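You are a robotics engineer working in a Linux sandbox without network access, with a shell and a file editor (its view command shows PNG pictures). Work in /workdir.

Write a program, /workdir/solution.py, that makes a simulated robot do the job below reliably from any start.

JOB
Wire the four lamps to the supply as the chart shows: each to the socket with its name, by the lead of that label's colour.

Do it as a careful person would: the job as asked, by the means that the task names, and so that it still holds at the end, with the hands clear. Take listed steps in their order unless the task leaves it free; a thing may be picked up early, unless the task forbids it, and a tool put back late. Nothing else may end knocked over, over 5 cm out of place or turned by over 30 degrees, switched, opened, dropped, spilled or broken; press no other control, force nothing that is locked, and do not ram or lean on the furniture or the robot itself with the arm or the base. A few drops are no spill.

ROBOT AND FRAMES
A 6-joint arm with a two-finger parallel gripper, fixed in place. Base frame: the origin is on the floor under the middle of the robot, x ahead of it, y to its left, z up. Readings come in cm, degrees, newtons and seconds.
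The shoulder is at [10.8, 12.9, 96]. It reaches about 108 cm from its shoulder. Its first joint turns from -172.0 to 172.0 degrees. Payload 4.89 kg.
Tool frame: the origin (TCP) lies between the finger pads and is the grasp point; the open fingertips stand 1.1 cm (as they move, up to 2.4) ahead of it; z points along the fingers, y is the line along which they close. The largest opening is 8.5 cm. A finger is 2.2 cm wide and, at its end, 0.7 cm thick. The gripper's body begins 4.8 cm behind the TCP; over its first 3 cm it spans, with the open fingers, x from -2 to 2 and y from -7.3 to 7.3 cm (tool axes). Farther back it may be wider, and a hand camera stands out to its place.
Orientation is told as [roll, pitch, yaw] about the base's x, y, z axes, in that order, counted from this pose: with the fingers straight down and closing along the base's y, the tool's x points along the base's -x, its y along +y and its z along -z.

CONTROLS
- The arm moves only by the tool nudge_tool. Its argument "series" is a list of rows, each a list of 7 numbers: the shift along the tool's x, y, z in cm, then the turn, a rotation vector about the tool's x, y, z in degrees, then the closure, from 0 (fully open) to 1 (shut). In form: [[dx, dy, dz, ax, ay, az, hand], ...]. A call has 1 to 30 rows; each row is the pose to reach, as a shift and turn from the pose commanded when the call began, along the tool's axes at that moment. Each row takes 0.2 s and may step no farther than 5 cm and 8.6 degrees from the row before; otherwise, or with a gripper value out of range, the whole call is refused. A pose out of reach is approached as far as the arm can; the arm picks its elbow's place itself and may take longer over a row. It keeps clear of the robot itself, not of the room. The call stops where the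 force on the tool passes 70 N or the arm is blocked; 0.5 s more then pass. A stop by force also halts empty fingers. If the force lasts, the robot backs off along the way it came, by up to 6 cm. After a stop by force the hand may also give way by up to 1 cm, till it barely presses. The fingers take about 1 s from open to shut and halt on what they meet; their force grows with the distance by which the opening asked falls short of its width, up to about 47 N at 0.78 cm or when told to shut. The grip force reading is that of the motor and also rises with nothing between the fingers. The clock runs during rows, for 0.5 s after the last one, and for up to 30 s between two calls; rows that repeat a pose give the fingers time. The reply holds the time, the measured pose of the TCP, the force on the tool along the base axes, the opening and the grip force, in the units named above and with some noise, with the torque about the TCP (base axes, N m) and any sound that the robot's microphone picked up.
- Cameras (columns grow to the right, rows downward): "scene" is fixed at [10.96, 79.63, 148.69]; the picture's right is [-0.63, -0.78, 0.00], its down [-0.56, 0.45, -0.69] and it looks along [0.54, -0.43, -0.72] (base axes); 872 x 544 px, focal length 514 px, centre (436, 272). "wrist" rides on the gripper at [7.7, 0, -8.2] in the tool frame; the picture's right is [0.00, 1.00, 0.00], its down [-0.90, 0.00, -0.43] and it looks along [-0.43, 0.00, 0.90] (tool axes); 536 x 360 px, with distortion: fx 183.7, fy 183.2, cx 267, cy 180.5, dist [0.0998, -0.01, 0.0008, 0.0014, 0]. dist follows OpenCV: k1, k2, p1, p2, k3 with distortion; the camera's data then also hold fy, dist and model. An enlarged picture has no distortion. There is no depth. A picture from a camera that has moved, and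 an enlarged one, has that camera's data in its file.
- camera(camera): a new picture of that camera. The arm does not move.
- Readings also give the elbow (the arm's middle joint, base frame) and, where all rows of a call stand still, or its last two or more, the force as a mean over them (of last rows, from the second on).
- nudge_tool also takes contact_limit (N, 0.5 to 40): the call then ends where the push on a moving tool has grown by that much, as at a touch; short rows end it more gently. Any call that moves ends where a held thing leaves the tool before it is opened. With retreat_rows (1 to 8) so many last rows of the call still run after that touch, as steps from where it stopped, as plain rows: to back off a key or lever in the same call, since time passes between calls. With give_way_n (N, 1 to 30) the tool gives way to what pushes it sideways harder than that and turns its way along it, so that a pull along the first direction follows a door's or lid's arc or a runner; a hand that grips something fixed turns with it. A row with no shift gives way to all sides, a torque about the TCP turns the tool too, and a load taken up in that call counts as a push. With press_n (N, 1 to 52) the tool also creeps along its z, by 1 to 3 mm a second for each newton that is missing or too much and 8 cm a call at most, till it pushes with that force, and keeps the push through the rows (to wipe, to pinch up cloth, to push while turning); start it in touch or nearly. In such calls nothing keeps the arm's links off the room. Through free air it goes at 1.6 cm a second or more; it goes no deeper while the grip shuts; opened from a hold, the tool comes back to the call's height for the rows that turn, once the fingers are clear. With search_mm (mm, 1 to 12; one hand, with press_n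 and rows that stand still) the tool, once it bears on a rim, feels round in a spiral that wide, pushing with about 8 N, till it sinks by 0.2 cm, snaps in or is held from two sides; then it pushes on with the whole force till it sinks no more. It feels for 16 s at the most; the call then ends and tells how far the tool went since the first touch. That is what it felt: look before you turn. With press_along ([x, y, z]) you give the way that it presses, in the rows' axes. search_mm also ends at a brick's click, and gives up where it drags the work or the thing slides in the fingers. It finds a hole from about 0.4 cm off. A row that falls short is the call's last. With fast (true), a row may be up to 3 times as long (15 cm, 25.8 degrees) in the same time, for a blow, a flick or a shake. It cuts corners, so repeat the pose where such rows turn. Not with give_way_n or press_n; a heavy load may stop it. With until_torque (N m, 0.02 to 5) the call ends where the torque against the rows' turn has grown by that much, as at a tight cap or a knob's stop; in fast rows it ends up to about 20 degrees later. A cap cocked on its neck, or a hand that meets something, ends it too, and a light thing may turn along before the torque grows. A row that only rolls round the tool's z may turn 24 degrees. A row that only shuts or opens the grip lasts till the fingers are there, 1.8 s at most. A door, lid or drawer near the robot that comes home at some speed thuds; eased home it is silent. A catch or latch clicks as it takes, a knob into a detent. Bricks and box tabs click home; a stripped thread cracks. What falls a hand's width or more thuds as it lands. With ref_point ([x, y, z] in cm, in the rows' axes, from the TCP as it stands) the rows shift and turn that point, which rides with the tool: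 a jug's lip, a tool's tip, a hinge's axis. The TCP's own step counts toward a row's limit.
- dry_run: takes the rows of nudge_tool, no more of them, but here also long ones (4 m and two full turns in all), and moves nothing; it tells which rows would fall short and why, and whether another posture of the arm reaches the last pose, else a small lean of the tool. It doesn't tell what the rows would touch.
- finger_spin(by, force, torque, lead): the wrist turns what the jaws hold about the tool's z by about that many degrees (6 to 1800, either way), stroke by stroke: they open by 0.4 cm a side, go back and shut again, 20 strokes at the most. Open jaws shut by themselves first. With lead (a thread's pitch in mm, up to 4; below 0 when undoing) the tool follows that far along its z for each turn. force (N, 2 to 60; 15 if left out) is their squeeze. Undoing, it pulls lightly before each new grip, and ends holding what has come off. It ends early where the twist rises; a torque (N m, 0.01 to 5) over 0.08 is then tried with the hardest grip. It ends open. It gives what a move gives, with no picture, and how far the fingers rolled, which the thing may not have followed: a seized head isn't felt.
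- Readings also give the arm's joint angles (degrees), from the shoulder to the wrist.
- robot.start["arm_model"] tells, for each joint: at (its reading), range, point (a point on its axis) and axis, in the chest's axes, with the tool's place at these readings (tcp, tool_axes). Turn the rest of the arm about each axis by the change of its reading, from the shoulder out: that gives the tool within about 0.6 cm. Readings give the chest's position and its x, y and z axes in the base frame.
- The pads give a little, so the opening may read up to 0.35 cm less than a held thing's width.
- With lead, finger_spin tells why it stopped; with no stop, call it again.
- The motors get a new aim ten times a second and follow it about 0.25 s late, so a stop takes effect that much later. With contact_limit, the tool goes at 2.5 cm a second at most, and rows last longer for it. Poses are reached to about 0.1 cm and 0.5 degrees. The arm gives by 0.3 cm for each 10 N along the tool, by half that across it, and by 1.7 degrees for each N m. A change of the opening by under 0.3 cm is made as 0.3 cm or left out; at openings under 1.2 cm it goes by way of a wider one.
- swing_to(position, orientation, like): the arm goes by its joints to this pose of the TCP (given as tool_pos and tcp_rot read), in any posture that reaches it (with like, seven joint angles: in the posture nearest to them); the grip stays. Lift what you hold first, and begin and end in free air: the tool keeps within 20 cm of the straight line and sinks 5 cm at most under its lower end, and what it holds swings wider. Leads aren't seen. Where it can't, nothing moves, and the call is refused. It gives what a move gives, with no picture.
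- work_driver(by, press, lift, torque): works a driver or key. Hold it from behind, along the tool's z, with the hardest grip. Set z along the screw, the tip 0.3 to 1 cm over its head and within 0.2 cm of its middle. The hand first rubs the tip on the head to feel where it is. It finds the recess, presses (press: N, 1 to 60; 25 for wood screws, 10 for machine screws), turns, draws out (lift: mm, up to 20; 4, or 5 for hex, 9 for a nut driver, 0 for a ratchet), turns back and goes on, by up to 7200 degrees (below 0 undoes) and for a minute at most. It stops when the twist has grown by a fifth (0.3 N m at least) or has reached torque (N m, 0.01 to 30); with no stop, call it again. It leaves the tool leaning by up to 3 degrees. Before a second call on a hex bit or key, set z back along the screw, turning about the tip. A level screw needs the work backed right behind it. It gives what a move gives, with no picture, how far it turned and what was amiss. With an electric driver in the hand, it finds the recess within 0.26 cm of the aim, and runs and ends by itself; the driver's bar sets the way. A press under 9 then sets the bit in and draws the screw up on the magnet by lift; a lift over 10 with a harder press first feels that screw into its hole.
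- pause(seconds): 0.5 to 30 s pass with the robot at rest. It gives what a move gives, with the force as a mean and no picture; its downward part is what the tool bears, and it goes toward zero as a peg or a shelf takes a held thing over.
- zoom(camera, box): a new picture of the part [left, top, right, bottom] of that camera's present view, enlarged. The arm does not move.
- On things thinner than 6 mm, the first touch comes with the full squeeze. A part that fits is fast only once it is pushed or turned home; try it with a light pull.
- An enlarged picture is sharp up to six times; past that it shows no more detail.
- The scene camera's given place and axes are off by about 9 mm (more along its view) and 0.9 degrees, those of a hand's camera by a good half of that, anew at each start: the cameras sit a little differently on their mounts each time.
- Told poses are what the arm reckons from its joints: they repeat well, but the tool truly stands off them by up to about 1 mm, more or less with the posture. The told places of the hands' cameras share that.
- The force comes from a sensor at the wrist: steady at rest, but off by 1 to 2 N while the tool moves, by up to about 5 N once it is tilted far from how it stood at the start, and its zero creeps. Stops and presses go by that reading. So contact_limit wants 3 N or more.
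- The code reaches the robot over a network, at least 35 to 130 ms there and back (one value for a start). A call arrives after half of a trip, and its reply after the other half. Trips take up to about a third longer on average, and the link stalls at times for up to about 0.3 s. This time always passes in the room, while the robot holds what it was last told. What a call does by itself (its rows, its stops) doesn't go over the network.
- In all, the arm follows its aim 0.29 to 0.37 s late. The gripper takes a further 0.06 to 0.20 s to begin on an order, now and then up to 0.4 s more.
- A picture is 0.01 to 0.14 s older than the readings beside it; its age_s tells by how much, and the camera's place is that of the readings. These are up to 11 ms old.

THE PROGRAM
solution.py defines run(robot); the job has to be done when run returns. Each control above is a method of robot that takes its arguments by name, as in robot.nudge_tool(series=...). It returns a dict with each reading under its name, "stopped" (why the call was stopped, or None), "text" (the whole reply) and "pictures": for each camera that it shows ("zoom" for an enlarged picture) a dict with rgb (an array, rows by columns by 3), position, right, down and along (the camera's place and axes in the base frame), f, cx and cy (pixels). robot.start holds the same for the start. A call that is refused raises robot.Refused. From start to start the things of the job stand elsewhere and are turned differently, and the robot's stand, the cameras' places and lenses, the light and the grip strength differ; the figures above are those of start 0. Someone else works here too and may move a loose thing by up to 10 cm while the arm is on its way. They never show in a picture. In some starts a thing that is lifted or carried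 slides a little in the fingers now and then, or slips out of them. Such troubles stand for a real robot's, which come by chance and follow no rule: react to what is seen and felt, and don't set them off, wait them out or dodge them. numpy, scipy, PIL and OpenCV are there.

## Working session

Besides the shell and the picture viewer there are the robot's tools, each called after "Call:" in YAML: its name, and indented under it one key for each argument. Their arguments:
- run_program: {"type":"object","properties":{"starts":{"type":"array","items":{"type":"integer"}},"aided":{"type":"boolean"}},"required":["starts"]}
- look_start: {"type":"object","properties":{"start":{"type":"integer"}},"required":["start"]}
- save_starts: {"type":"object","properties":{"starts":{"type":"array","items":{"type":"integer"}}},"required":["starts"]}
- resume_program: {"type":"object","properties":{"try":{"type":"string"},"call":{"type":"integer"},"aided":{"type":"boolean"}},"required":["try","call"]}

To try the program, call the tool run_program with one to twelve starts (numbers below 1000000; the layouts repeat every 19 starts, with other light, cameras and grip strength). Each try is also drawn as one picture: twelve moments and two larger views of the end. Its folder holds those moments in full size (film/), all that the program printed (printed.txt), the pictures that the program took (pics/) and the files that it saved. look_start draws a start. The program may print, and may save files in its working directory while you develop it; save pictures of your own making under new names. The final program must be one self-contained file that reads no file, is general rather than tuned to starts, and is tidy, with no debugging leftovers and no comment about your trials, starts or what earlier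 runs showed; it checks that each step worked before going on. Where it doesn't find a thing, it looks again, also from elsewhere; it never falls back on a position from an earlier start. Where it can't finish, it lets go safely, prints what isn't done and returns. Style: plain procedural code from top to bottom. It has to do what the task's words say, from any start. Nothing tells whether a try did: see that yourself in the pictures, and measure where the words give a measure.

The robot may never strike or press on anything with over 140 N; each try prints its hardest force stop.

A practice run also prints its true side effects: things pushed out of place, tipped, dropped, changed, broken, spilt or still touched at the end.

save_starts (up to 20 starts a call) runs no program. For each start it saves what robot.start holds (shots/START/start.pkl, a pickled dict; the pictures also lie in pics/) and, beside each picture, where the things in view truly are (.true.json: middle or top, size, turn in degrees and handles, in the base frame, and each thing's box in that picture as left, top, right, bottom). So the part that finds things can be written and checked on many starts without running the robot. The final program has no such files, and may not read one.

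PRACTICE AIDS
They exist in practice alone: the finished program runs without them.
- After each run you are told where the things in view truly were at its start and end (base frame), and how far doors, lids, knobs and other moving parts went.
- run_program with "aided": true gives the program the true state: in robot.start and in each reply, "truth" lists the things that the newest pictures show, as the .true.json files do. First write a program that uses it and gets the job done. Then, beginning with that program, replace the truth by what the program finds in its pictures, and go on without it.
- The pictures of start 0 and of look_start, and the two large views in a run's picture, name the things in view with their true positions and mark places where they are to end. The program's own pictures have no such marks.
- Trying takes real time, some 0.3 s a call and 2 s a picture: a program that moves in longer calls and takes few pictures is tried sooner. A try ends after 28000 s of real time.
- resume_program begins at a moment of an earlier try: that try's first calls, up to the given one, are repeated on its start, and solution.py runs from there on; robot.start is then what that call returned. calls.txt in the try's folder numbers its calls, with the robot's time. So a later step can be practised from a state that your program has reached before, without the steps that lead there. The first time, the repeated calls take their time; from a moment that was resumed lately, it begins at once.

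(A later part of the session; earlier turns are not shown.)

View /workdir/dev/v.png

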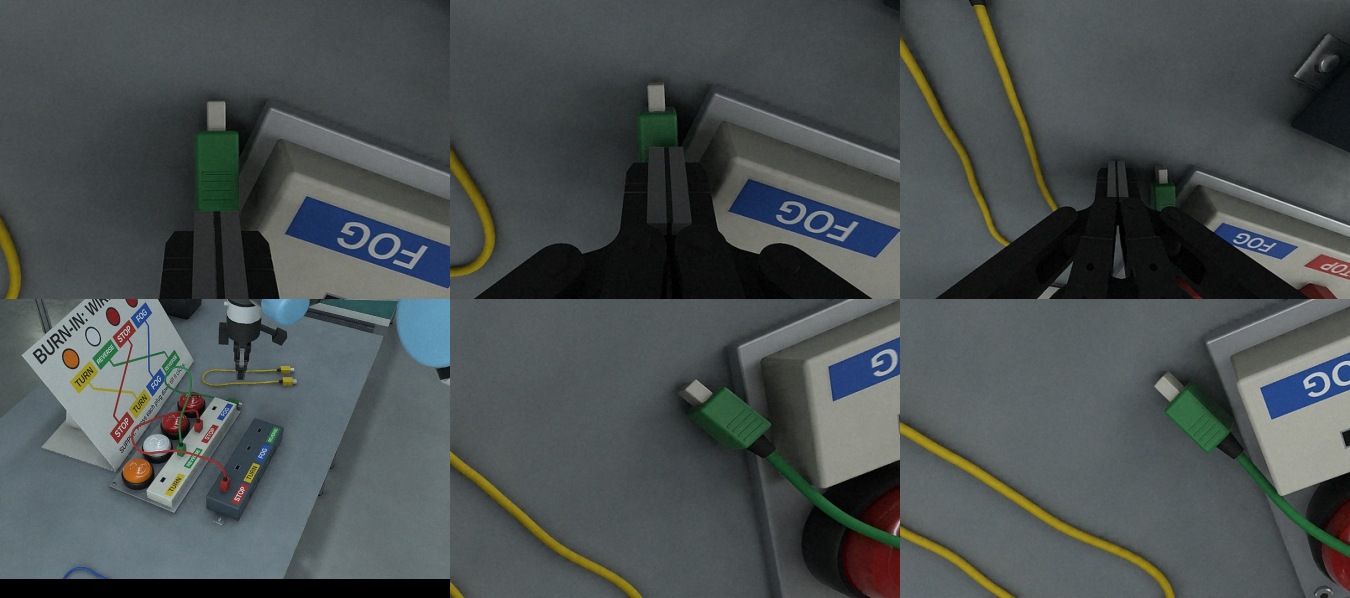

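```bash
cd /workdir && wc -l src/*.py && cat src/a_base.py src/f_plan.py
```

```text
  220 src/a_base.py
  171 src/b_strips.py
  313 src/c_plugs.py
  239 src/d_arm.py
   99 src/e_find.py
  126 src/f_plan.py
  404 src/g_work.py
 1572 total
"""Wire four lamps to the supply, each by the lead of its label's colour.

Units are cm, degrees and newtons. A plug's axes are its width, its thickness
and the way its nose points; its place is the middle of its coloured body.
"""
from itertools import combinations, permutations, product

import cv2
import numpy as np
from scipy.ndimage import gaussian_filter1d, map_coordinates
from scipy.optimize import least_squares
from scipy.spatial import cKDTree
from scipy.spatial.transform import Rotation, Slerp

UP = np.array([0.0, 0.0, 1.0])
HUES = {"red": (2, 13), "yellow": (51, 13), "green": (136, 24), "blue": (-138, 22)}

# The two socket strips: socket pitch, label size, label-to-socket distance, height over the bench,
# and their solid parts, told from the middle of the label row (half length, front, back, height).
STRIPS = {
    "supply": {"pitch": 6.0, "label": (5.2, 1.5), "reach": 3.2, "height": 4.2,
               "parts": [(12.35, -1.25, 5.75, 4.2), (14.5, 1.0, 3.5, 0.5)]},
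    "lamp": {"pitch": 8.0, "label": (6.0, 1.5), "reach": 2.8, "height": 3.4,
             "parts": [(15.75, -1.3, 4.45, 3.4), (16.5, -2.25, 14.25, 0.45), (15.3, 5.4, 12.1, 5.3)]},
}
LAMP_BEHIND, HOLE, HOLE_RAISED = 5.95, (1.2, 0.7), 0.04

# The plug: half sizes of body and nose, the sleeve's length and two radii, and the cord's length.
BODY = np.array([0.9, 0.7, 1.3])
NOSE = np.array([0.55, 0.3, 0.5])
SLEEVE = np.array([1.0, 0.45, 0.3])
ROUND = np.array([0.16, 0.06])
PLUG_TIP = UP * (BODY[2] + 2 * NOSE[2])
CORD, CORD_RADIUS = 42.0, 0.2
CORNERS = np.array(list(product((-1, 1), repeat=3)), float)

# The hand: jaw stroke, fingertip ahead of the TCP, half a finger's width, camera place and axes.
STROKE, TIP, PAD = 8.5, 2.43, 1.1
EYE = np.array([7.7, 0.0, -8.2])
EYE_AXES = np.array([[0.0, -0.9022, -0.4313], [1.0, 0.0, 0.0], [0.0, -0.4313, 0.9022]])

# The arm: its two long links, TCP to wrist, the wrist's two offsets, and the usable span of the two links.
UPPER_ARM, FOREARM, HAND_LENGTH, WRIST_DROP, WRIST_SIDE, SPAN = 41.9, 39.2, 24.2, 10.0, 13.4, 80.3

# How far the fingers slant from square to the plug toward its nose when it is taken to be plugged in, best first.
SLANTS = (60, 65, 54, 48, 42)

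# Offsets along and across the camera's view at which the plug is offered to its socket, one after the other.
SEARCH = [(0, 0), (0, 0), (0.08, 0), (-0.08, 0), (0, 0.06), (0, -0.06), (0.16, 0), (-0.16, 0)]

# How far from a socket, outward along its row and to the rear, the plug's tip goes to sweep cords off it.
STROKES = [(6, 0), (-2.5, 0), (0, 0), (0, 1.6), (0, -3), (0, 0)]

# What is known about this start; filled in as the robot looks and moves.
world = {}


# ---------------------------------------------------------------- geometry

def unit(v):
    v = np.asarray(v, float)
    return v / (np.linalg.norm(v, axis=-1, keepdims=True) + 1e-12)


def heading(degrees):
    a = np.radians(degrees)
    return np.stack([np.cos(a), np.sin(a), 0 * a], -1)


def azimuth(v):
    return np.degrees(np.arctan2(v[..., 1], v[..., 0]))


def turned(vector):
    return Rotation.from_rotvec(vector, degrees=True).as_matrix()


def angle_between(a, b):
    return np.degrees(np.arccos(np.clip(np.sum(unit(a) * unit(b), -1), -1, 1)))


def compose(outer, inner):
    return outer[0] + outer[1] @ inner[0], outer[1] @ inner[1]


def inverse(pose):
    return -pose[1].T @ pose[0], pose[1].T


def shifted(pose, shift):
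    return pose[0] + shift, pose[1]


def placed(pose, local):
    return pose[0] + local @ pose[1].T


def turn_between(a, b):
    return np.degrees(np.arccos(np.clip((np.sum(a * b, (-2, -1)) - 1) / 2, -1, 1)))


def tool_axes(head, slant):
    """Camera toward the azimuth head; the fingers swing that way from straight down by slant."""
    h, a = heading(head), np.radians(slant)
    z = h * np.sin(a) - UP * np.cos(a)
    x = h * np.cos(a) + UP * np.sin(a)
    return np.column_stack([x, np.cross(z, x), z])


# ---------------------------------------------------------------- pictures

def view_of(picture):
    """A picture with its camera as told: place, axes as columns, lens."""
    axes = np.column_stack([picture["right"], picture["down"], picture["along"]])
    left, _, right = np.linalg.svd(axes)
    dist = picture.get("dist")
    return {"rgb": np.ascontiguousarray(picture["rgb"]), "at": np.array(picture["position"], float),
            "axes": left @ right, "f": np.array([picture["f"], picture.get("fy", picture["f"])]),
            "c": np.array([picture["cx"], picture["cy"]]),
            "dist": None if dist is None else np.array(dist, float), "maps": {}}


def remounted(view, mount):
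    """The view with its camera shifted and turned on its mount."""
    return {**view, "at": view["at"] + view["axes"] @ mount[:3], "axes": view["axes"] @ turned(mount[3:])}


def project(view, points):
    q = (np.asarray(points, float) - view["at"]) @ view["axes"]
    depth = np.maximum(q[..., 2], 1e-3)
    x, y = q[..., 0] / depth, q[..., 1] / depth
    if view["dist"] is not None:
        k1, k2, p1, p2, k3 = view["dist"]
        r2 = np.minimum(x * x + y * y, 4.0)
        g = 1 + r2 * (k1 + r2 * (k2 + r2 * k3))
        x, y = (x * g + 2 * p1 * x * y + p2 * (r2 + 2 * x * x),
                y * g + p1 * (r2 + 2 * y * y) + 2 * p2 * x * y)
    return np.stack([x, y], -1) * view["f"] + view["c"]


def scale_at(view, point):
    """Pixels to the centimetre."""
    return view["f"][0] / ((point - view["at"]) @ view["axes"][:, 2])


def rays(view, pixels):
    q = (np.asarray(pixels, float).reshape(-1, 2) - view["c"]) / view["f"]
    if view["dist"] is not None:
        q = cv2.undistortPointsIter(q[:, None], np.eye(3), view["dist"], None, None, (3, 30, 1e-6))[:, 0]
    return unit(np.column_stack([q, np.ones(len(q))]) @ view["axes"].T)


def on_level(view, pixels, z):
    d = rays(view, pixels)
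    return view["at"] + d * ((z - view["at"][2]) / np.minimum(d[:, 2], -1e-3))[:, None]


def in_picture(view, pixels, margin=0):
    size = np.array(view["rgb"].shape[1::-1])
    return np.all((pixels >= margin) & (pixels <= size - 1 - margin), -1)


def sample(image, pixels):
    return map_coordinates(image, [pixels[..., 1], pixels[..., 0]], order=1, mode="nearest")


def layer(view, name):
    """A map made from the picture: "light", "white", saturation ("any" or a colour's), or ("chroma", colour)."""
    maps = view["maps"]
    if not maps:
        f = cv2.GaussianBlur(view["rgb"].astype(np.float32), (0, 0), 0.7)
        few = f[::4, ::4].reshape(-1, 3)
        grey = few[(np.ptp(few, axis=1) < 0.2 * few.max(1)) & (few.max(1) > 60)]
        if len(grey) > 200:
            cast = grey.mean(0)
            f = f * (cast.mean() / cast)
        a, b = f[..., 0] - (f[..., 1] + f[..., 2]) / 2, (f[..., 1] - f[..., 2]) * 0.866
        hue, maps["light"], maps["white"] = np.degrees(np.arctan2(b, a)), f.max(-1), f.min(-1)
        maps["any"] = np.hypot(a, b) / (maps["light"] + 15)
        for colour, (middle, spread) in HUES.items():
            off = np.abs((hue - middle + 180) % 360 - 180)
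            maps[colour] = maps["any"] * np.clip((spread - off) / 4 + 0.5, 0, 1)
            maps["chroma", colour] = np.hypot(a, b) * np.clip((2 * spread + 10 - off) / (spread + 10), 0, 1)
    return maps[name]


def find_edges(view, name, pixels, normals, reach, sign, breadth):
    """How far along its normal from each pixel the map steps up (sign 1), down (-1) or either way (0),
    and how steeply."""
    across = np.arange(-reach - 2, reach + 2.01, 0.5)
    sideways = normals[:, None, None, ::-1] * [-1, 1] * np.linspace(-breadth, breadth, 7)[:, None, None]
    grid = pixels[:, None, None] + sideways + normals[:, None, None] * across[:, None]
    slope = 2 * gaussian_filter1d(sample(layer(view, name), grid).mean(1), 1.6, axis=1, order=1, mode="nearest")
    slope = slope * sign if sign else np.abs(slope)
    peak = np.zeros(slope.shape, bool)
    peak[:, 3:-3] = (slope[:, 3:-3] >= slope[:, 2:-4]) & (slope[:, 3:-3] >= slope[:, 4:-2])
    k = np.clip(np.argmax(slope * peak * np.exp(-0.7 * (across / reach) ** 2), 1), 1, len(across) - 2)
    each = np.arange(len(pixels))
    before, at, after = slope[each, k - 1], slope[each, k], slope[each, k + 1]
    offset = across[k] + np.clip(0.25 * (before - after) / np.minimum(before - 2 * at + after, -1e-9), -0.5, 0.5)
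    return offset, np.where(peak[each, k] & in_picture(view, pixels, 3), np.maximum(at, 0), 0)


def outward(view, points, tangents, middle):
    """The pixels of points on an outline, and the outline's normals there, away from the middle."""
    pixels = project(view, points)
    normals = unit(project(view, points + 0.01 * tangents) - pixels)[:, ::-1] * [-1, 1]
    return pixels, normals * np.sign(np.sum(normals * (pixels - project(view, middle)), -1))[:, None]


def patches(mask, least):
    """Convex outlines of a mask's patches, with their middles."""
    found = []
    for contour in cv2.findContours(mask.astype(np.uint8), cv2.RETR_EXTERNAL, cv2.CHAIN_APPROX_NONE)[0]:
        hull = cv2.convexHull(contour)
        m = cv2.moments(hull)
        if m["m00"] >= least:
            found.append((np.array([m["m10"], m["m01"]]) / m["m00"], hull[:, 0].astype(float)))
    return found



# ---------------------------------------------------------------- choosing grasps and places

def seated_pose(name, colour, way=1):
    along = way * heading(world["strips"][name]["yaw"])
    return socket_of(name, colour) + BODY[2] * UP, np.column_stack([along, np.cross(-UP, along), -UP])


def anchor_of(colour):
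    """The socket in which one end of that lead is seated, or None."""
    return next((socket_of(name, colour) for name in STRIPS if (name, colour) in world["seated"]), None)


def way_in(name, colour, held, tail):
    """Which way round a plug, held so in the tool, can go into its socket; None if neither.
    The camera has to see the label, and is best kept away from tail, where the cord runs to."""
    ways = []
    for way in (1, -1):
        at, axes = compose(seated_pose(name, colour, way), inverse(held))
        camera_side = unit(axes @ EYE * [1, 1, 0])
        if camera_side @ world["board"][:, 1] < 0.5 and reachable(at, axes) and reachable(at + 6 * UP, axes):
            room, height = clearances(at + 0.45 * UP, axes, 2 * BODY[0])
            if room > 0.2 and height > 1:
                ways.append((camera_side @ (tail - at), way))
    return min(ways)[1] if ways else None


def hand_on(middle, nose, top, half_height, slant):
    """Tool poses that take plugs from their top side, the fingers slanted toward the nose and the pads
    ending short of the body's front."""
    sin, cos = np.sin(np.radians(slant))[..., None], np.cos(np.radians(slant))[..., None]
    x, z = nose * cos + top * sin, nose * sin - top * cos
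    tip = middle + nose * (BODY[2] - 0.3 - PAD * cos) + top * (PAD * np.abs(sin) - half_height - 0.3)
    return tip - TIP * z, np.stack([x, np.cross(z, x), z], -1)


def grasps(plug, slants, flips):
    """The grasps of a plug that the arm reaches and that have room, the best first."""
    side, sign, yaw, roll, slant, flip, play = np.array(list(product(
        (0, 1), (1, -1), (0, -12, 12), (0, -15, 15, -30, 30), slants, flips, (1.6, 0.7)))).T
    side = side.astype(int)
    own_top = sign[:, None] * np.eye(3)[1 - side]
    settled = plug[1] @ turned(yaw[:, None] * own_top) @ turned(np.outer(roll, UP))
    top = np.einsum("nij,nj->ni", settled, own_top)
    at, axes = hand_on(plug[0], settled[..., 2], top, BODY[1 - side, None], slant)
    axes[..., :2] *= flip[:, None, None]
    low = np.clip(placed(plug, np.vstack([CORNERS * BODY, PLUG_TIP + CORNERS * NOSE * [1, 1, 0]]))[:, 2].min()
                  - world["bench"], -0.15, 0.05)
    cost = (np.abs(yaw) / 10 + np.abs(roll) / 14 + np.abs(slant - slants[0]) / 12 + 0.5 * side
            + 1.2 * (flip < 0) + 1.0 * (play < 1))
    found = []
    for width, spare in product(2 * BODY[:2], (1.6, 0.7)):
        pick = np.flatnonzero((2 * BODY[side] == width) & (play == spare) & reachable(at + 3.5 * UP, axes))
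        if spare < 1:
            pick = pick[np.abs(yaw[pick]) + np.abs(roll[pick]) < 16]
        lift = np.maximum(low + 0.13 - clearances(at[pick], axes[pick], width + spare)[1], 0)
        lift /= np.maximum(top[pick, 2], 0.05)
        there = at[pick] + lift[:, None] * top[pick]
        room = np.min([clearances(there + rise * UP, axes[pick], width + spare)[0] for rise in (0, 1.5, 3.5)], 0)
        for i, place, up, free in zip(pick, there, lift, room):
            if up < 0.8 and free > 0.08:
                pose = place, axes[i]
                found.append({"cost": cost[i] + 4 * max(up - 0.45, 0) + 3 * max(0.6 - free, 0), "tool": pose,
                              "held": compose(inverse(pose), (plug[0], settled[i])), "top": own_top[i],
                              "width": width, "opening": width + spare})
    return sorted(found, key=lambda grasp: grasp["cost"])


def choose_grasp(name, colour, plug, failed, moves):
    """The best grasp unlike those that failed: one fit to plug in with, else one to move the plug with.
    The more often the plug has been moved, the less slant will do."""
    def fresh(grasp):
        return all(np.linalg.norm(grasp["tool"][0] - at) > 1.5 or turn_between(grasp["tool"][1], axes) > 10
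                   for at, axes in failed)

    for grasp in grasps(plug, SLANTS[:3 + (moves > 0) + (moves > 2)], (1,))[:60]:
        if grasp["cost"] < 4 and fresh(grasp) and way_in(name, colour, grasp["held"], plug[0]):
            return {**grasp, "fit": True}
    return next(({**grasp, "fit": False} for grasp in grasps(plug, (10, -10, -25, 30, 50), (1, -1)) if fresh(grasp)),
                None)


def awkwardness(middle, nose, half_height):
    """For plugs lying so: 0 if there is room to take them with the best slant, and more for less slant."""
    cost = np.full(len(middle), 6.0)
    for slant, penalty in ((SLANTS[3], 3), (SLANTS[2], 1), (SLANTS[0], 0)):
        at, axes = hand_on(middle + 0.45 * UP, nose, UP, half_height, np.full(len(middle), slant))
        room, height = clearances(at, axes, 3.4)
        cost[reachable(at + 3.5 * UP, axes, 1.0) & (room > 0.3) & (height > -0.5)] = penalty
    return cost


def resting_place(colour, grasp, tried, farthest):
    """The tool pose that lays a held plug on free bench near where it lay, fit to be taken with slanted fingers,
    or None. A seated cord keeps the plug within farthest of its socket and springs it round to point away."""
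    plug, anchor = compose(grasp["tool"], grasp["held"]), anchor_of(colour)
    u, v, turn = np.array(list(product(np.arange(-39, 40, 1.5), np.arange(-11, 6, 2.0), range(-120, 121, 15)))).T
    half_height = abs(grasp["top"] @ BODY)
    middle, nose = on_board(u, v, half_height), heading(facing_robot() + turn)
    cost = np.linalg.norm(middle - plug[0], axis=1) / 12 + np.maximum(-9 - v, 0) / 4
    if anchor is None:
        cost += angle_between(nose, (middle - plug[0] + 15 * plug[1][:, 2]) * [1, 1, 0]) / 25
        settled, lying = middle - 1.2 * nose, turn
    else:
        pull = (middle - anchor) * [1, 1, 0]
        distance, bearing = np.linalg.norm(pull, axis=1), (azimuth(pull) - facing_robot() + 180) % 360 - 180
        cost += np.abs(0.6 * bearing - turn) / 12 + np.maximum(27 - distance, 0) / 4 + 99 * (distance > farthest)
        settled, lying = middle, 0.8 * bearing
    for place in tried:
        cost += 1.5 * (np.linalg.norm(middle - place, axis=1) < 3)
    if len(world["lying"]):
        cost += np.maximum(4 - cKDTree(world["lying"]).query(middle)[0], 0)
    own = np.column_stack([np.cross(grasp["top"], UP), grasp["top"], UP])
    axes = np.stack([np.cross(UP, nose), np.broadcast_to(UP, nose.shape), nose], -1) @ own.T @ grasp["held"][1].T
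    at = middle - axes @ grasp["held"][0]
    good = np.flatnonzero(reachable(at + 3 * UP, axes) & (room_at(middle) > 3.5) & (cost < 50))
    good = good[np.argsort(cost[good])[:1200]]
    room, height = clearances(at[good], axes[good], 3.4)
    good = good[(room > 1.0) & (height > -1.0)]
    if not len(good):
        return None
    for off in (-12, 0, 12):
        cost[good] += 0.5 * awkwardness(settled[good], heading(facing_robot() + lying[good] + off), half_height)
    best = good[np.argmin(cost[good])]
    return at[best] + UP * max(0.1 - clearances(at[best], axes[best], 2.0)[1], 0), axes[best]
```

```bash
cd /workdir && cat src/g_work.py
```

```text
# ---------------------------------------------------------------- handling a plug

def around(plug, size):
    return plug[0] + size * np.vstack([np.eye(3), -np.eye(3)])


def holding():
    return world["opening"] == 0 and 2 * BODY[1] - 0.25 < world["reply"]["grip_width"] < 2.5


def note_faces(grasp):
    """Note by which faces the jaws hold the plug, which may have rolled. False if they hold it by its edges."""
    width, other = world["reply"]["grip_width"] + 0.04, 2 * (BODY[0] + BODY[1]) - grasp["width"]
    if abs(width - other) < 0.14:
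        quarter = turned(90 * UP).round()
        grasp.update(width=other, held=(grasp["held"][0], grasp["held"][1] @ quarter), top=grasp["top"] @ quarter)
    return abs(width - grasp["width"]) < 0.14


def let_go(robot, opening):
    """Open the jaws and draw the hand out backward."""
    set_jaws(robot, opening)
    here = tool()
    follow(robot, [raised(shifted(here, 6 * unit(UP - here[1][:, 2])), 0)], 2.0, contact_limit=6)


def draw_out(robot, plug, taken):
    """Pinch a hemmed-in plug by its nose or its sleeve, and draw it away from its neighbours or else ahead.
    Gives its new place, or None if there is no room for that."""
    nose_free = not np.any((taken[:, 0] > 1.4) & (np.abs(taken[:, 1]) < 1.5))
    shifts = [(1, -3.5 * side) for side in np.sign(blocking(taken)[:1, 1])] + [(5, 0)]
    for end, shift, turn in product((1, -1) if nose_free else (-1,), shifts @ level_axes(plug), (0, 180)):
        pinch = plug[0] + end * (BODY[2] + PAD + 0.2) * plug[1][:, 2]
        over = max(pinch[2] - 0.8 - world["bench"], 0)
        pinch[2] = world["bench"] + 0.2 + over + TIP
        at = pinch + np.array([3 * UP, 0 * UP, 0.4 * UP, shift + 0.4 * UP, shift - over * UP])
        axes = np.array([tool_axes(azimuth(plug[1][:, 2]) + turn, 0)] * len(at))
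        if reachable(at, axes).all() and clearances(at, axes, 1.8)[0][:-1].min() > 0.05:
            poses, world["opening"] = list(zip(at, axes)), 1.8
            if travel(robot, poses[0]):
                follow(robot, poses[1:2], 0.5, contact_limit=6)
                set_jaws(robot, 0)
                follow(robot, poses[2:], 1.0, contact_limit=10)
                let_go(robot, 1.8)
            return plug[0] + shift
    return None


def take(robot, colour, plug, grasp):
    """Close the jaws on the plug, following it if it gives way. False if they don't get it."""
    goal, world["opening"] = grasp["tool"], grasp["opening"]
    if not travel(robot, shifted(goal, 3.5 * UP)):
        return False
    for height in (3.5, 0):
        slack = (0.6, 0.6, 0.08, 1, 1, 12) if abs(plug[1][2, 2]) < 0.1 else (0.6, 0.6, 0.32, 4, 4, 12)
        now, borne = fit_plug([look(robot, around(plug, 3.4))], colour, plug, slack, (0.6, 0.4, 0.2, 0.1, 0.06))
        if likeness(borne) < 0.4:
            if height:
                return False
            break
        moved = compose(now, compose(inverse(plug), goal))
        moved = shifted(moved, UP * max(clearances(*goal, 2)[1].clip(max=0.13) - clearances(*moved, 2)[1], 0))
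        if not height and np.linalg.norm(moved[0] - goal[0]) < 0.15:
            break
        if clearances(*moved, grasp["opening"])[0] < 0 or not reachable(*moved, -0.8):
            return False
        goal, plug = moved, now
        if not follow(robot, [shifted(goal, 0.6 * height * UP), goal], 0.5, contact_limit=8):
            if tool()[0][2] > goal[0][2] + 0.6:
                return False
    set_jaws(robot, 0)
    return holding()


def load_of(grasp):
    """The held plug as balls in the tool frame."""
    return [np.r_[placed(grasp["held"], UP * along), 1.0] for along in (0, 1.4)]


def carry(robot, grasp, goal, height, via=()):
    """Take the held plug gently to a tool pose, by a higher way if something holds it back."""
    return any(holding() and follow(robot, way_over(goal, height + extra, load_of(grasp), via), 2.5, contact_limit=12)
               for extra in (0, 6, 12))


def put_down(robot, colour, grasp, tried):
    """Lay the held plug where it is better to take; nearer to its other end if the cord holds it back,
    and at the worst right under the hand. Gives the place."""
    for share in (0.84, 0.72, 0.6):
        goal = resting_place(colour, grasp, tried, share * CORD) or grasp["tool"]
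        if carry(robot, grasp, shifted(goal, 1.5 * UP), 6):
            break
    else:
        goal = shifted(tool(), -UP * clearances(*tool(), 2.0, load_of(grasp))[1])
    follow(robot, [goal], 0.4, contact_limit=5)
    place = compose(tool(), grasp["held"])[0]
    let_go(robot, max(grasp["width"], world["reply"]["grip_width"]) + 1.6)
    return place


def line_up(robot, plug, held, back):
    """Bring the held plug's tip to its place in that pose. The joints stick in small moves, so a miss is
    made good by backing off that far, with a little twist, and coming in afresh. False if the hand is held back."""
    if not follow(robot, [compose(plug, inverse(held))], 1.0, holds=2):
        return False
    for share in (0.5, 0.8, 0.5, 0.4, 0.3, 0.3):
        miss = placed(compose(tool(), held), PLUG_TIP) - placed(plug, PLUG_TIP)
        if np.linalg.norm(miss[:2]) < 0.04:
            break
        send(robot, [np.r_[(k * back - share * miss) @ tool()[1], [2 * k] * 3] for k in (1, 1, 0, 0, 0)])
    return True


def press(robot, seat, held):
    """Push the plug down, giving way sideways, till it snaps, bears on the rim or takes the full force.
    After a snap push it to the bottom; then ease off. Gives whether it snapped, and how far it stands over its seat."""
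    step(robot, np.zeros(3), 1)
    rest, aim, world["heard"] = force(), tool()[0], ""
    shift = -UP * max(compose(tool(), held)[0][2] - seat[0][2] - 0.75, 0.25)
    for _ in range(16):
        step(robot, shift)
        aim, felt = aim + shift, force() - rest
        proud = compose(tool(), held)[0][2] - seat[0][2]
        if world["reply"]["stopped"]:
            return "snap" in world["heard"] and proud < 0.3, proud
        if "snap" in world["heard"] or felt[2] > (8 if proud > 0.75 else 20 if proud > 0.65 else 47) or proud < -0.4:
            break
        shift = np.r_[np.clip(0.012 * felt[:2], -0.08, 0.08), -0.45 if 15 < felt[2] < 35 else -0.3]
    for _ in range(2):
        if "snap" in world["heard"] and force()[2] - rest[2] < 40:
            step(robot, -0.3 * UP)
            aim = aim - 0.3 * UP
    step(robot, (tool()[0] - aim) * [0.3, 0.3, 1] - 0.03 * UP, 1)
    return "snap" in world["heard"], proud


def check_hold(robot, colour, grasp):
    """Look at the held plug and note how it lies in the hand. Gives the picture, or None if it isn't seen there."""
    if not (holding() and note_faces(grasp)):
        return None
    view = look(robot, placed(compose(tool(), grasp["held"]), CORNERS * [1.0, 0.4, 3.0]))
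    held, borne = pose_in_hand(view, colour, grasp["held"])
    if borne < 1.7:
        return None
    grasp["held"] = held
    return view


def take_aim(robot, name, colour, grasp, seat, aside):
    """Set the plug's tip down beside its socket. One picture then shows both on the same level, which tells how
    far off the tip is. Corrects the hold, and gives the seat as seen and the colours of cords that lie in the way."""
    follow(robot, [compose(shifted(seat, aside + 1.3 * UP), inverse(grasp["held"]))], 1.0)
    step(robot, np.zeros(3), 1)
    rest, aim = force(), tool()[0]
    for drop in (0.4, 0.13, 0.13, 0.13):
        step(robot, -drop * UP)
        aim, touching = aim - drop * UP, force()[2] - rest[2] > 2.5
        if touching:
            break
    view = check_hold(robot, colour, grasp)
    hole = socket_seen(view, name, colour) if view else None
    seat = socket_of(name, colour) + BODY[2] * UP, seat[1]
    if hole is not None:
        plug = compose(view["tool"], grasp["held"])
        edge = placed(plug, held_edges(grasp["held"], colour)["tip"][0].mean(0) + ROUND[1] * UP)
        sunk, sight = hole[2] - placed(plug, PLUG_TIP)[2], unit(edge - view["at"])
        if sight[2] < -0.17:
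            seat = hole + BODY[2] * UP, seat[1]
            if touching and abs(sunk) < 0.25:
                grasp["held"] = compose(inverse(view["tool"]), shifted(plug, sight * sunk / sight[2]))
    step(robot, (tool()[0][2] - aim[2] + 0.5) * UP, 0)
    return seat, cords_at(view, name, colour) if view else []


def beside(grasp, seat, stroke, rise):
    """The tool pose that holds the plug that high over its seat, and as far off by that stroke as there is room."""
    shift = world["board"] @ [stroke[0] * np.sign(in_board(seat[0])[0]), stroke[1], 0]
    for share in np.linspace(1, 0, 7):
        pose = compose(shifted(seat, share * shift + rise * UP), inverse(grasp["held"]))
        if reachable(*pose) and clearances(*pose, grasp["width"])[0] > 0.1:
            break
    return pose


def sweep(robot, grasp, seat, cords):
    """Sweep cords off a socket with the held plug's tip. A lead that still lies loose is pushed from the inner
    side, so that its loop doesn't end round the plug."""
    poses = [beside(grasp, seat, stroke, 1.3) for stroke in STROKES]
    if any(anchor_of(colour) is None for colour in cords):
        follow(robot, [shifted(tool(), 2 * UP), shifted(poses[1], 2 * UP), poses[1]], 1.0, contact_limit=6)
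    for pose in poses:
        follow(robot, [pose], 1.0, 0, contact_limit=6)


def gate(name, colour, pose):
    """For a pose at a socket, that pose in front of the supply from which the hand comes in between the cords.
    None for the inner lamps, which are reached from above."""
    u, v, _ = in_board(socket_of(name, colour))
    if name == "lamp" and abs(u) < STRIPS["lamp"]["pitch"]:
        return None
    return shifted(pose, world["board"] @ [4 * np.sign(u) * (name == "lamp"), -7 - v, 0])


def bring_over(robot, name, colour, grasp, seat):
    """Carry the held plug over its socket, passing in front of the supply so that the cord stays off the camera.
    Other cords loop over the outer lamps, so there the hand comes in low from the side and pushes them ahead."""
    here, over = tool(), beside(grasp, seat, (0, 0), 3.5)
    entry, height, via = gate(name, colour, over), 11 if name == "supply" else 14, []
    if entry:
        swing = azimuth(here[1][:, 1]) - azimuth(over[1][:, 1])
        via = [(on_board(np.clip(in_board(here[0])[0], -18, 18), -8, 0), turned(UP * swing) @ over[1]), entry]
    elif any(key == "supply" for key, _ in world["seated"]):
        height = 26
    stroke = STROKES[0] if entry and name == "lamp" else (0, 0)
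    if not carry(robot, grasp, beside(grasp, seat, stroke, 3.5), height, via):
        return False
    check_hold(robot, colour, grasp)
    if any(stroke):
        follow(robot, [beside(grasp, seat, stroke, 1.9), beside(grasp, seat, (0, 0), 1.9)], 1.0, contact_limit=8)
    return True


def edge_along(robot, poses, limit):
    """Go from pose to pose. False if on one leg something twice holds the hand back by that force."""
    return all(any(follow(robot, [pose], contact_limit=limit) for _ in range(2)) for pose in poses)


def come_clear(robot, name, colour):
    """Draw the empty hand back and up till no cord can hang on it. If one does, turn the camera to the middle
    of the board and back away from under the cord."""
    here, top = tool(), world["bench"] + 30
    out = gate(name, colour, here) or raised(here, top - 20)
    if edge_along(robot, [out, raised(out, top - 14), raised(upright(out), top)], 4):
        return
    outward_side = np.sign(in_board(here[0])[0])
    for side, limit in ((outward_side, 4), (-outward_side, 4), (outward_side, 10)):
        axes = tool_axes(facing_robot() - 90 * side, -30)
        follow(robot, [(on_board(in_board(here[0])[0], 4, 17), axes)], contact_limit=8)
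        out = raised((on_board(24 * side, 4, 17), axes), 0)
        if edge_along(robot, [out, raised(upright(out), top)], limit):
            return


def back_out(robot, name, colour):
    """Take the held plug away from its socket by the way it came."""
    above = raised(tool(), world["bench"] + (11 if name == "supply" else 14))
    way_back = gate(name, colour, above) or raised(above, world["bench"] + 22)
    follow(robot, [above, raised(way_back, 0)], 2.0, contact_limit=10)


def plug_in_socket(robot, name, colour, grasp):
    """Carry the held plug over its socket and push it home. False if it is still in the hand, or lost."""
    tail = grasp["tool"][0] if anchor_of(colour) is None else anchor_of(colour)
    way, width = way_in(name, colour, grasp["held"], tail), grasp["width"]
    if way is None or not bring_over(robot, name, colour, grasp, seated_pose(name, colour, way)):
        return False
    seat, side = seated_pose(name, colour, way), unit(tool()[1][:, 1] * [1, 1, 0])
    side = side * np.sign(side @ world["board"] @ [0.5 * np.sign(in_board(seat[0])[0]), -1, 0])
    offers, sweeps = list(SEARCH), 0
    while offers and holding() and grasp["width"] == width and way_in(name, colour, grasp["held"], tail) == way:
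        seat, cords = take_aim(robot, name, colour, grasp, seat, (width / 2 + 0.65) * side)
        if cords and sweeps < 2 + (len(offers) < len(SEARCH)):
            sweep(robot, grasp, seat, cords)
            sweeps += 1
            continue
        along, across = offers.pop(0)
        offered = shifted(seat, along * np.cross(side, UP) + across * side + 1.35 * UP)
        if not line_up(robot, offered, grasp["held"], 1.2 * (side + unit(tool()[1] @ EYE * [1, 1, 0])) + 0.4 * UP):
            break
        snapped, proud = press(robot, seat, grasp["held"])
        if not snapped and proud < 0.65:
            set_jaws(robot, grasp["width"] + 0.5)
            step(robot, 0.4 * UP, 0)
            set_jaws(robot, 0)
            grasp["held"] = compose(inverse(tool()), shifted(seat, proud * UP))
            snapped, proud = press(robot, seat, grasp["held"])
        if snapped:
            world["seated"].add((name, colour))
            let_go(robot, grasp["width"] + 1.4)
            come_clear(robot, name, colour)
            return True
        follow(robot, [shifted(tool(), (1.6 - proud) * UP)], 1.0)
        check_hold(robot, colour, grasp)
    back_out(robot, name, colour)
    return False


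# ---------------------------------------------------------------- the job

def seat_under(colour, plug):
    """The strip in whose socket a plug in that pose sits home, or None."""
    for name in STRIPS:
        off = plug[0] - seated_pose(name, colour)[0]
        if np.linalg.norm(off[:2]) < 0.35 and off[2] < 0.25 and plug[1][2, 2] < -0.98:
            return name
    return None


def inspect(robot):
    """Look at the seated plugs, from up to three sides, and strike off those that are not seen to be home."""
    doubted, world["popped"], world["heard"] = set(world["seated"]), False, ""
    for turn in (0, 35, -35):
        pose = first_reachable(looking_at(on_board(0, 12.5, 5), 40, facing_robot() + turn, slant)
                               for slant in (-20, -15, -10, -5))
        if doubted and pose and travel(robot, pose):
            for name, colour in sorted(doubted):
                seat = seated_pose(name, colour)
                view = look(robot, around(seat, 3.5))
                plug, borne = fit_plug([view], colour, seat, (0.1, 0.1, 0.4, 1, 1, 1), (0.4, 0.2, 0.1, 0.06))
                if borne["body"] > 0.5 and seat_under(colour, plug):
                    doubted.remove((name, colour))
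    world["seated"] -= doubted


def pick_plug(robot, name, colour, places, failed, moves):
    """Study the places till one holds a loose plug with a grasp, and give both. If there is only a hemmed-in plug,
    draw it out and look at it anew."""
    hemmed = None
    for place in places[:4]:
        plug, taken = study(robot, colour, place)
        if plug and seat_under(colour, plug):
            world["seated"].add((seat_under(colour, plug), colour))
        elif plug:
            grasp = None if len(blocking(taken)) else choose_grasp(name, colour, plug, failed, moves)
            if grasp:
                return plug, grasp
            hemmed = plug, taken
    if hemmed is None:
        return None, None
    place = draw_out(robot, *hemmed)
    plug = hemmed[0] if place is None else study(robot, colour, place)[0]
    return plug, plug and choose_grasp(name, colour, plug, failed, moves)


def connect(robot, name, colour):
    """Get a loose plug of that colour into that socket, in several attempts."""
    near, failed, tried, misses = None, [], [], 0
    for _ in range(10):
        places, near = survey(robot, colour, misses) if near is None else [near], None
        plug, grasp = pick_plug(robot, name, colour, places, failed, len(tried))
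        if (name, colour) in world["seated"]:
            return
        if not grasp:
            misses += 1
            continue
        if not take(robot, colour, plug, grasp):
            failed.append(grasp["tool"])
            let_go(robot, grasp["opening"])
            near = plug[0]
            continue
        follow(robot, [raised(shifted(tool(), 2.5 * UP), 0)], 1.5)
        if note_faces(grasp) and grasp["fit"] and check_hold(robot, colour, grasp):
            if plug_in_socket(robot, name, colour, grasp):
                return
        if holding():
            near = put_down(robot, colour, grasp, tried)
            tried.append(near)
        else:
            let_go(robot, grasp["opening"])


def open_sockets():
    """The sockets still to fill. The hand reaches the inner lamps over the supply, so they come first;
    the outer lamps are reached round the supply's ends."""
    order = world["strips"]["lamp"]["order"]
    inner, outer = (order[2], order[1]), (order[0], order[3])
    sockets = list(product(("lamp", "supply"), inner))
    sockets += [(name, colour) for colour in outer for name in ("supply", "lamp")]
    return [socket for socket in sockets if socket not in world["seated"]]


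def wire_up(robot):
    """Fill every socket, look over the work, and go over what has come loose."""
    tries = {}
    while True:
        waiting = [socket for socket in open_sockets() if tries.get(socket, 0) < 3]
        if not waiting:
            return
        socket = min(waiting, key=lambda socket: tries.get(socket, 0) > 1)
        tries[socket] = tries.get(socket, 0) + 1
        try:
            connect(robot, *socket)
        except robot.Refused as refusal:
            print(f"The robot refused a call: {refusal}")
            if holding():
                follow(robot, [shifted(tool(), -UP * clearances(*tool(), 2.0)[1])], 1.0, contact_limit=5)
            let_go(robot, 3.5)
        if world["popped"] or len(waiting) == 1:
            inspect(robot)


def run(robot):
    world.update(reply=robot.start, offset=np.zeros(3), mount=np.zeros(6), opening=STROKE, heard="", popped=False,
                 seated=set(), lens=view_of(robot.start["pictures"]["wrist"]),
                 shoulder=np.add(robot.start["chest position"], robot.start["arm_model"]["point"][0]))
    if find_board(robot):
        wire_up(robot)
    else:
        print("The supply and the lamps were not found.")
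    for colour, name in product(HUES, STRIPS):
        if (name, colour) not in world["seated"]:
            print(f"Not done: the {colour} lead is not in its {name} socket.")
```

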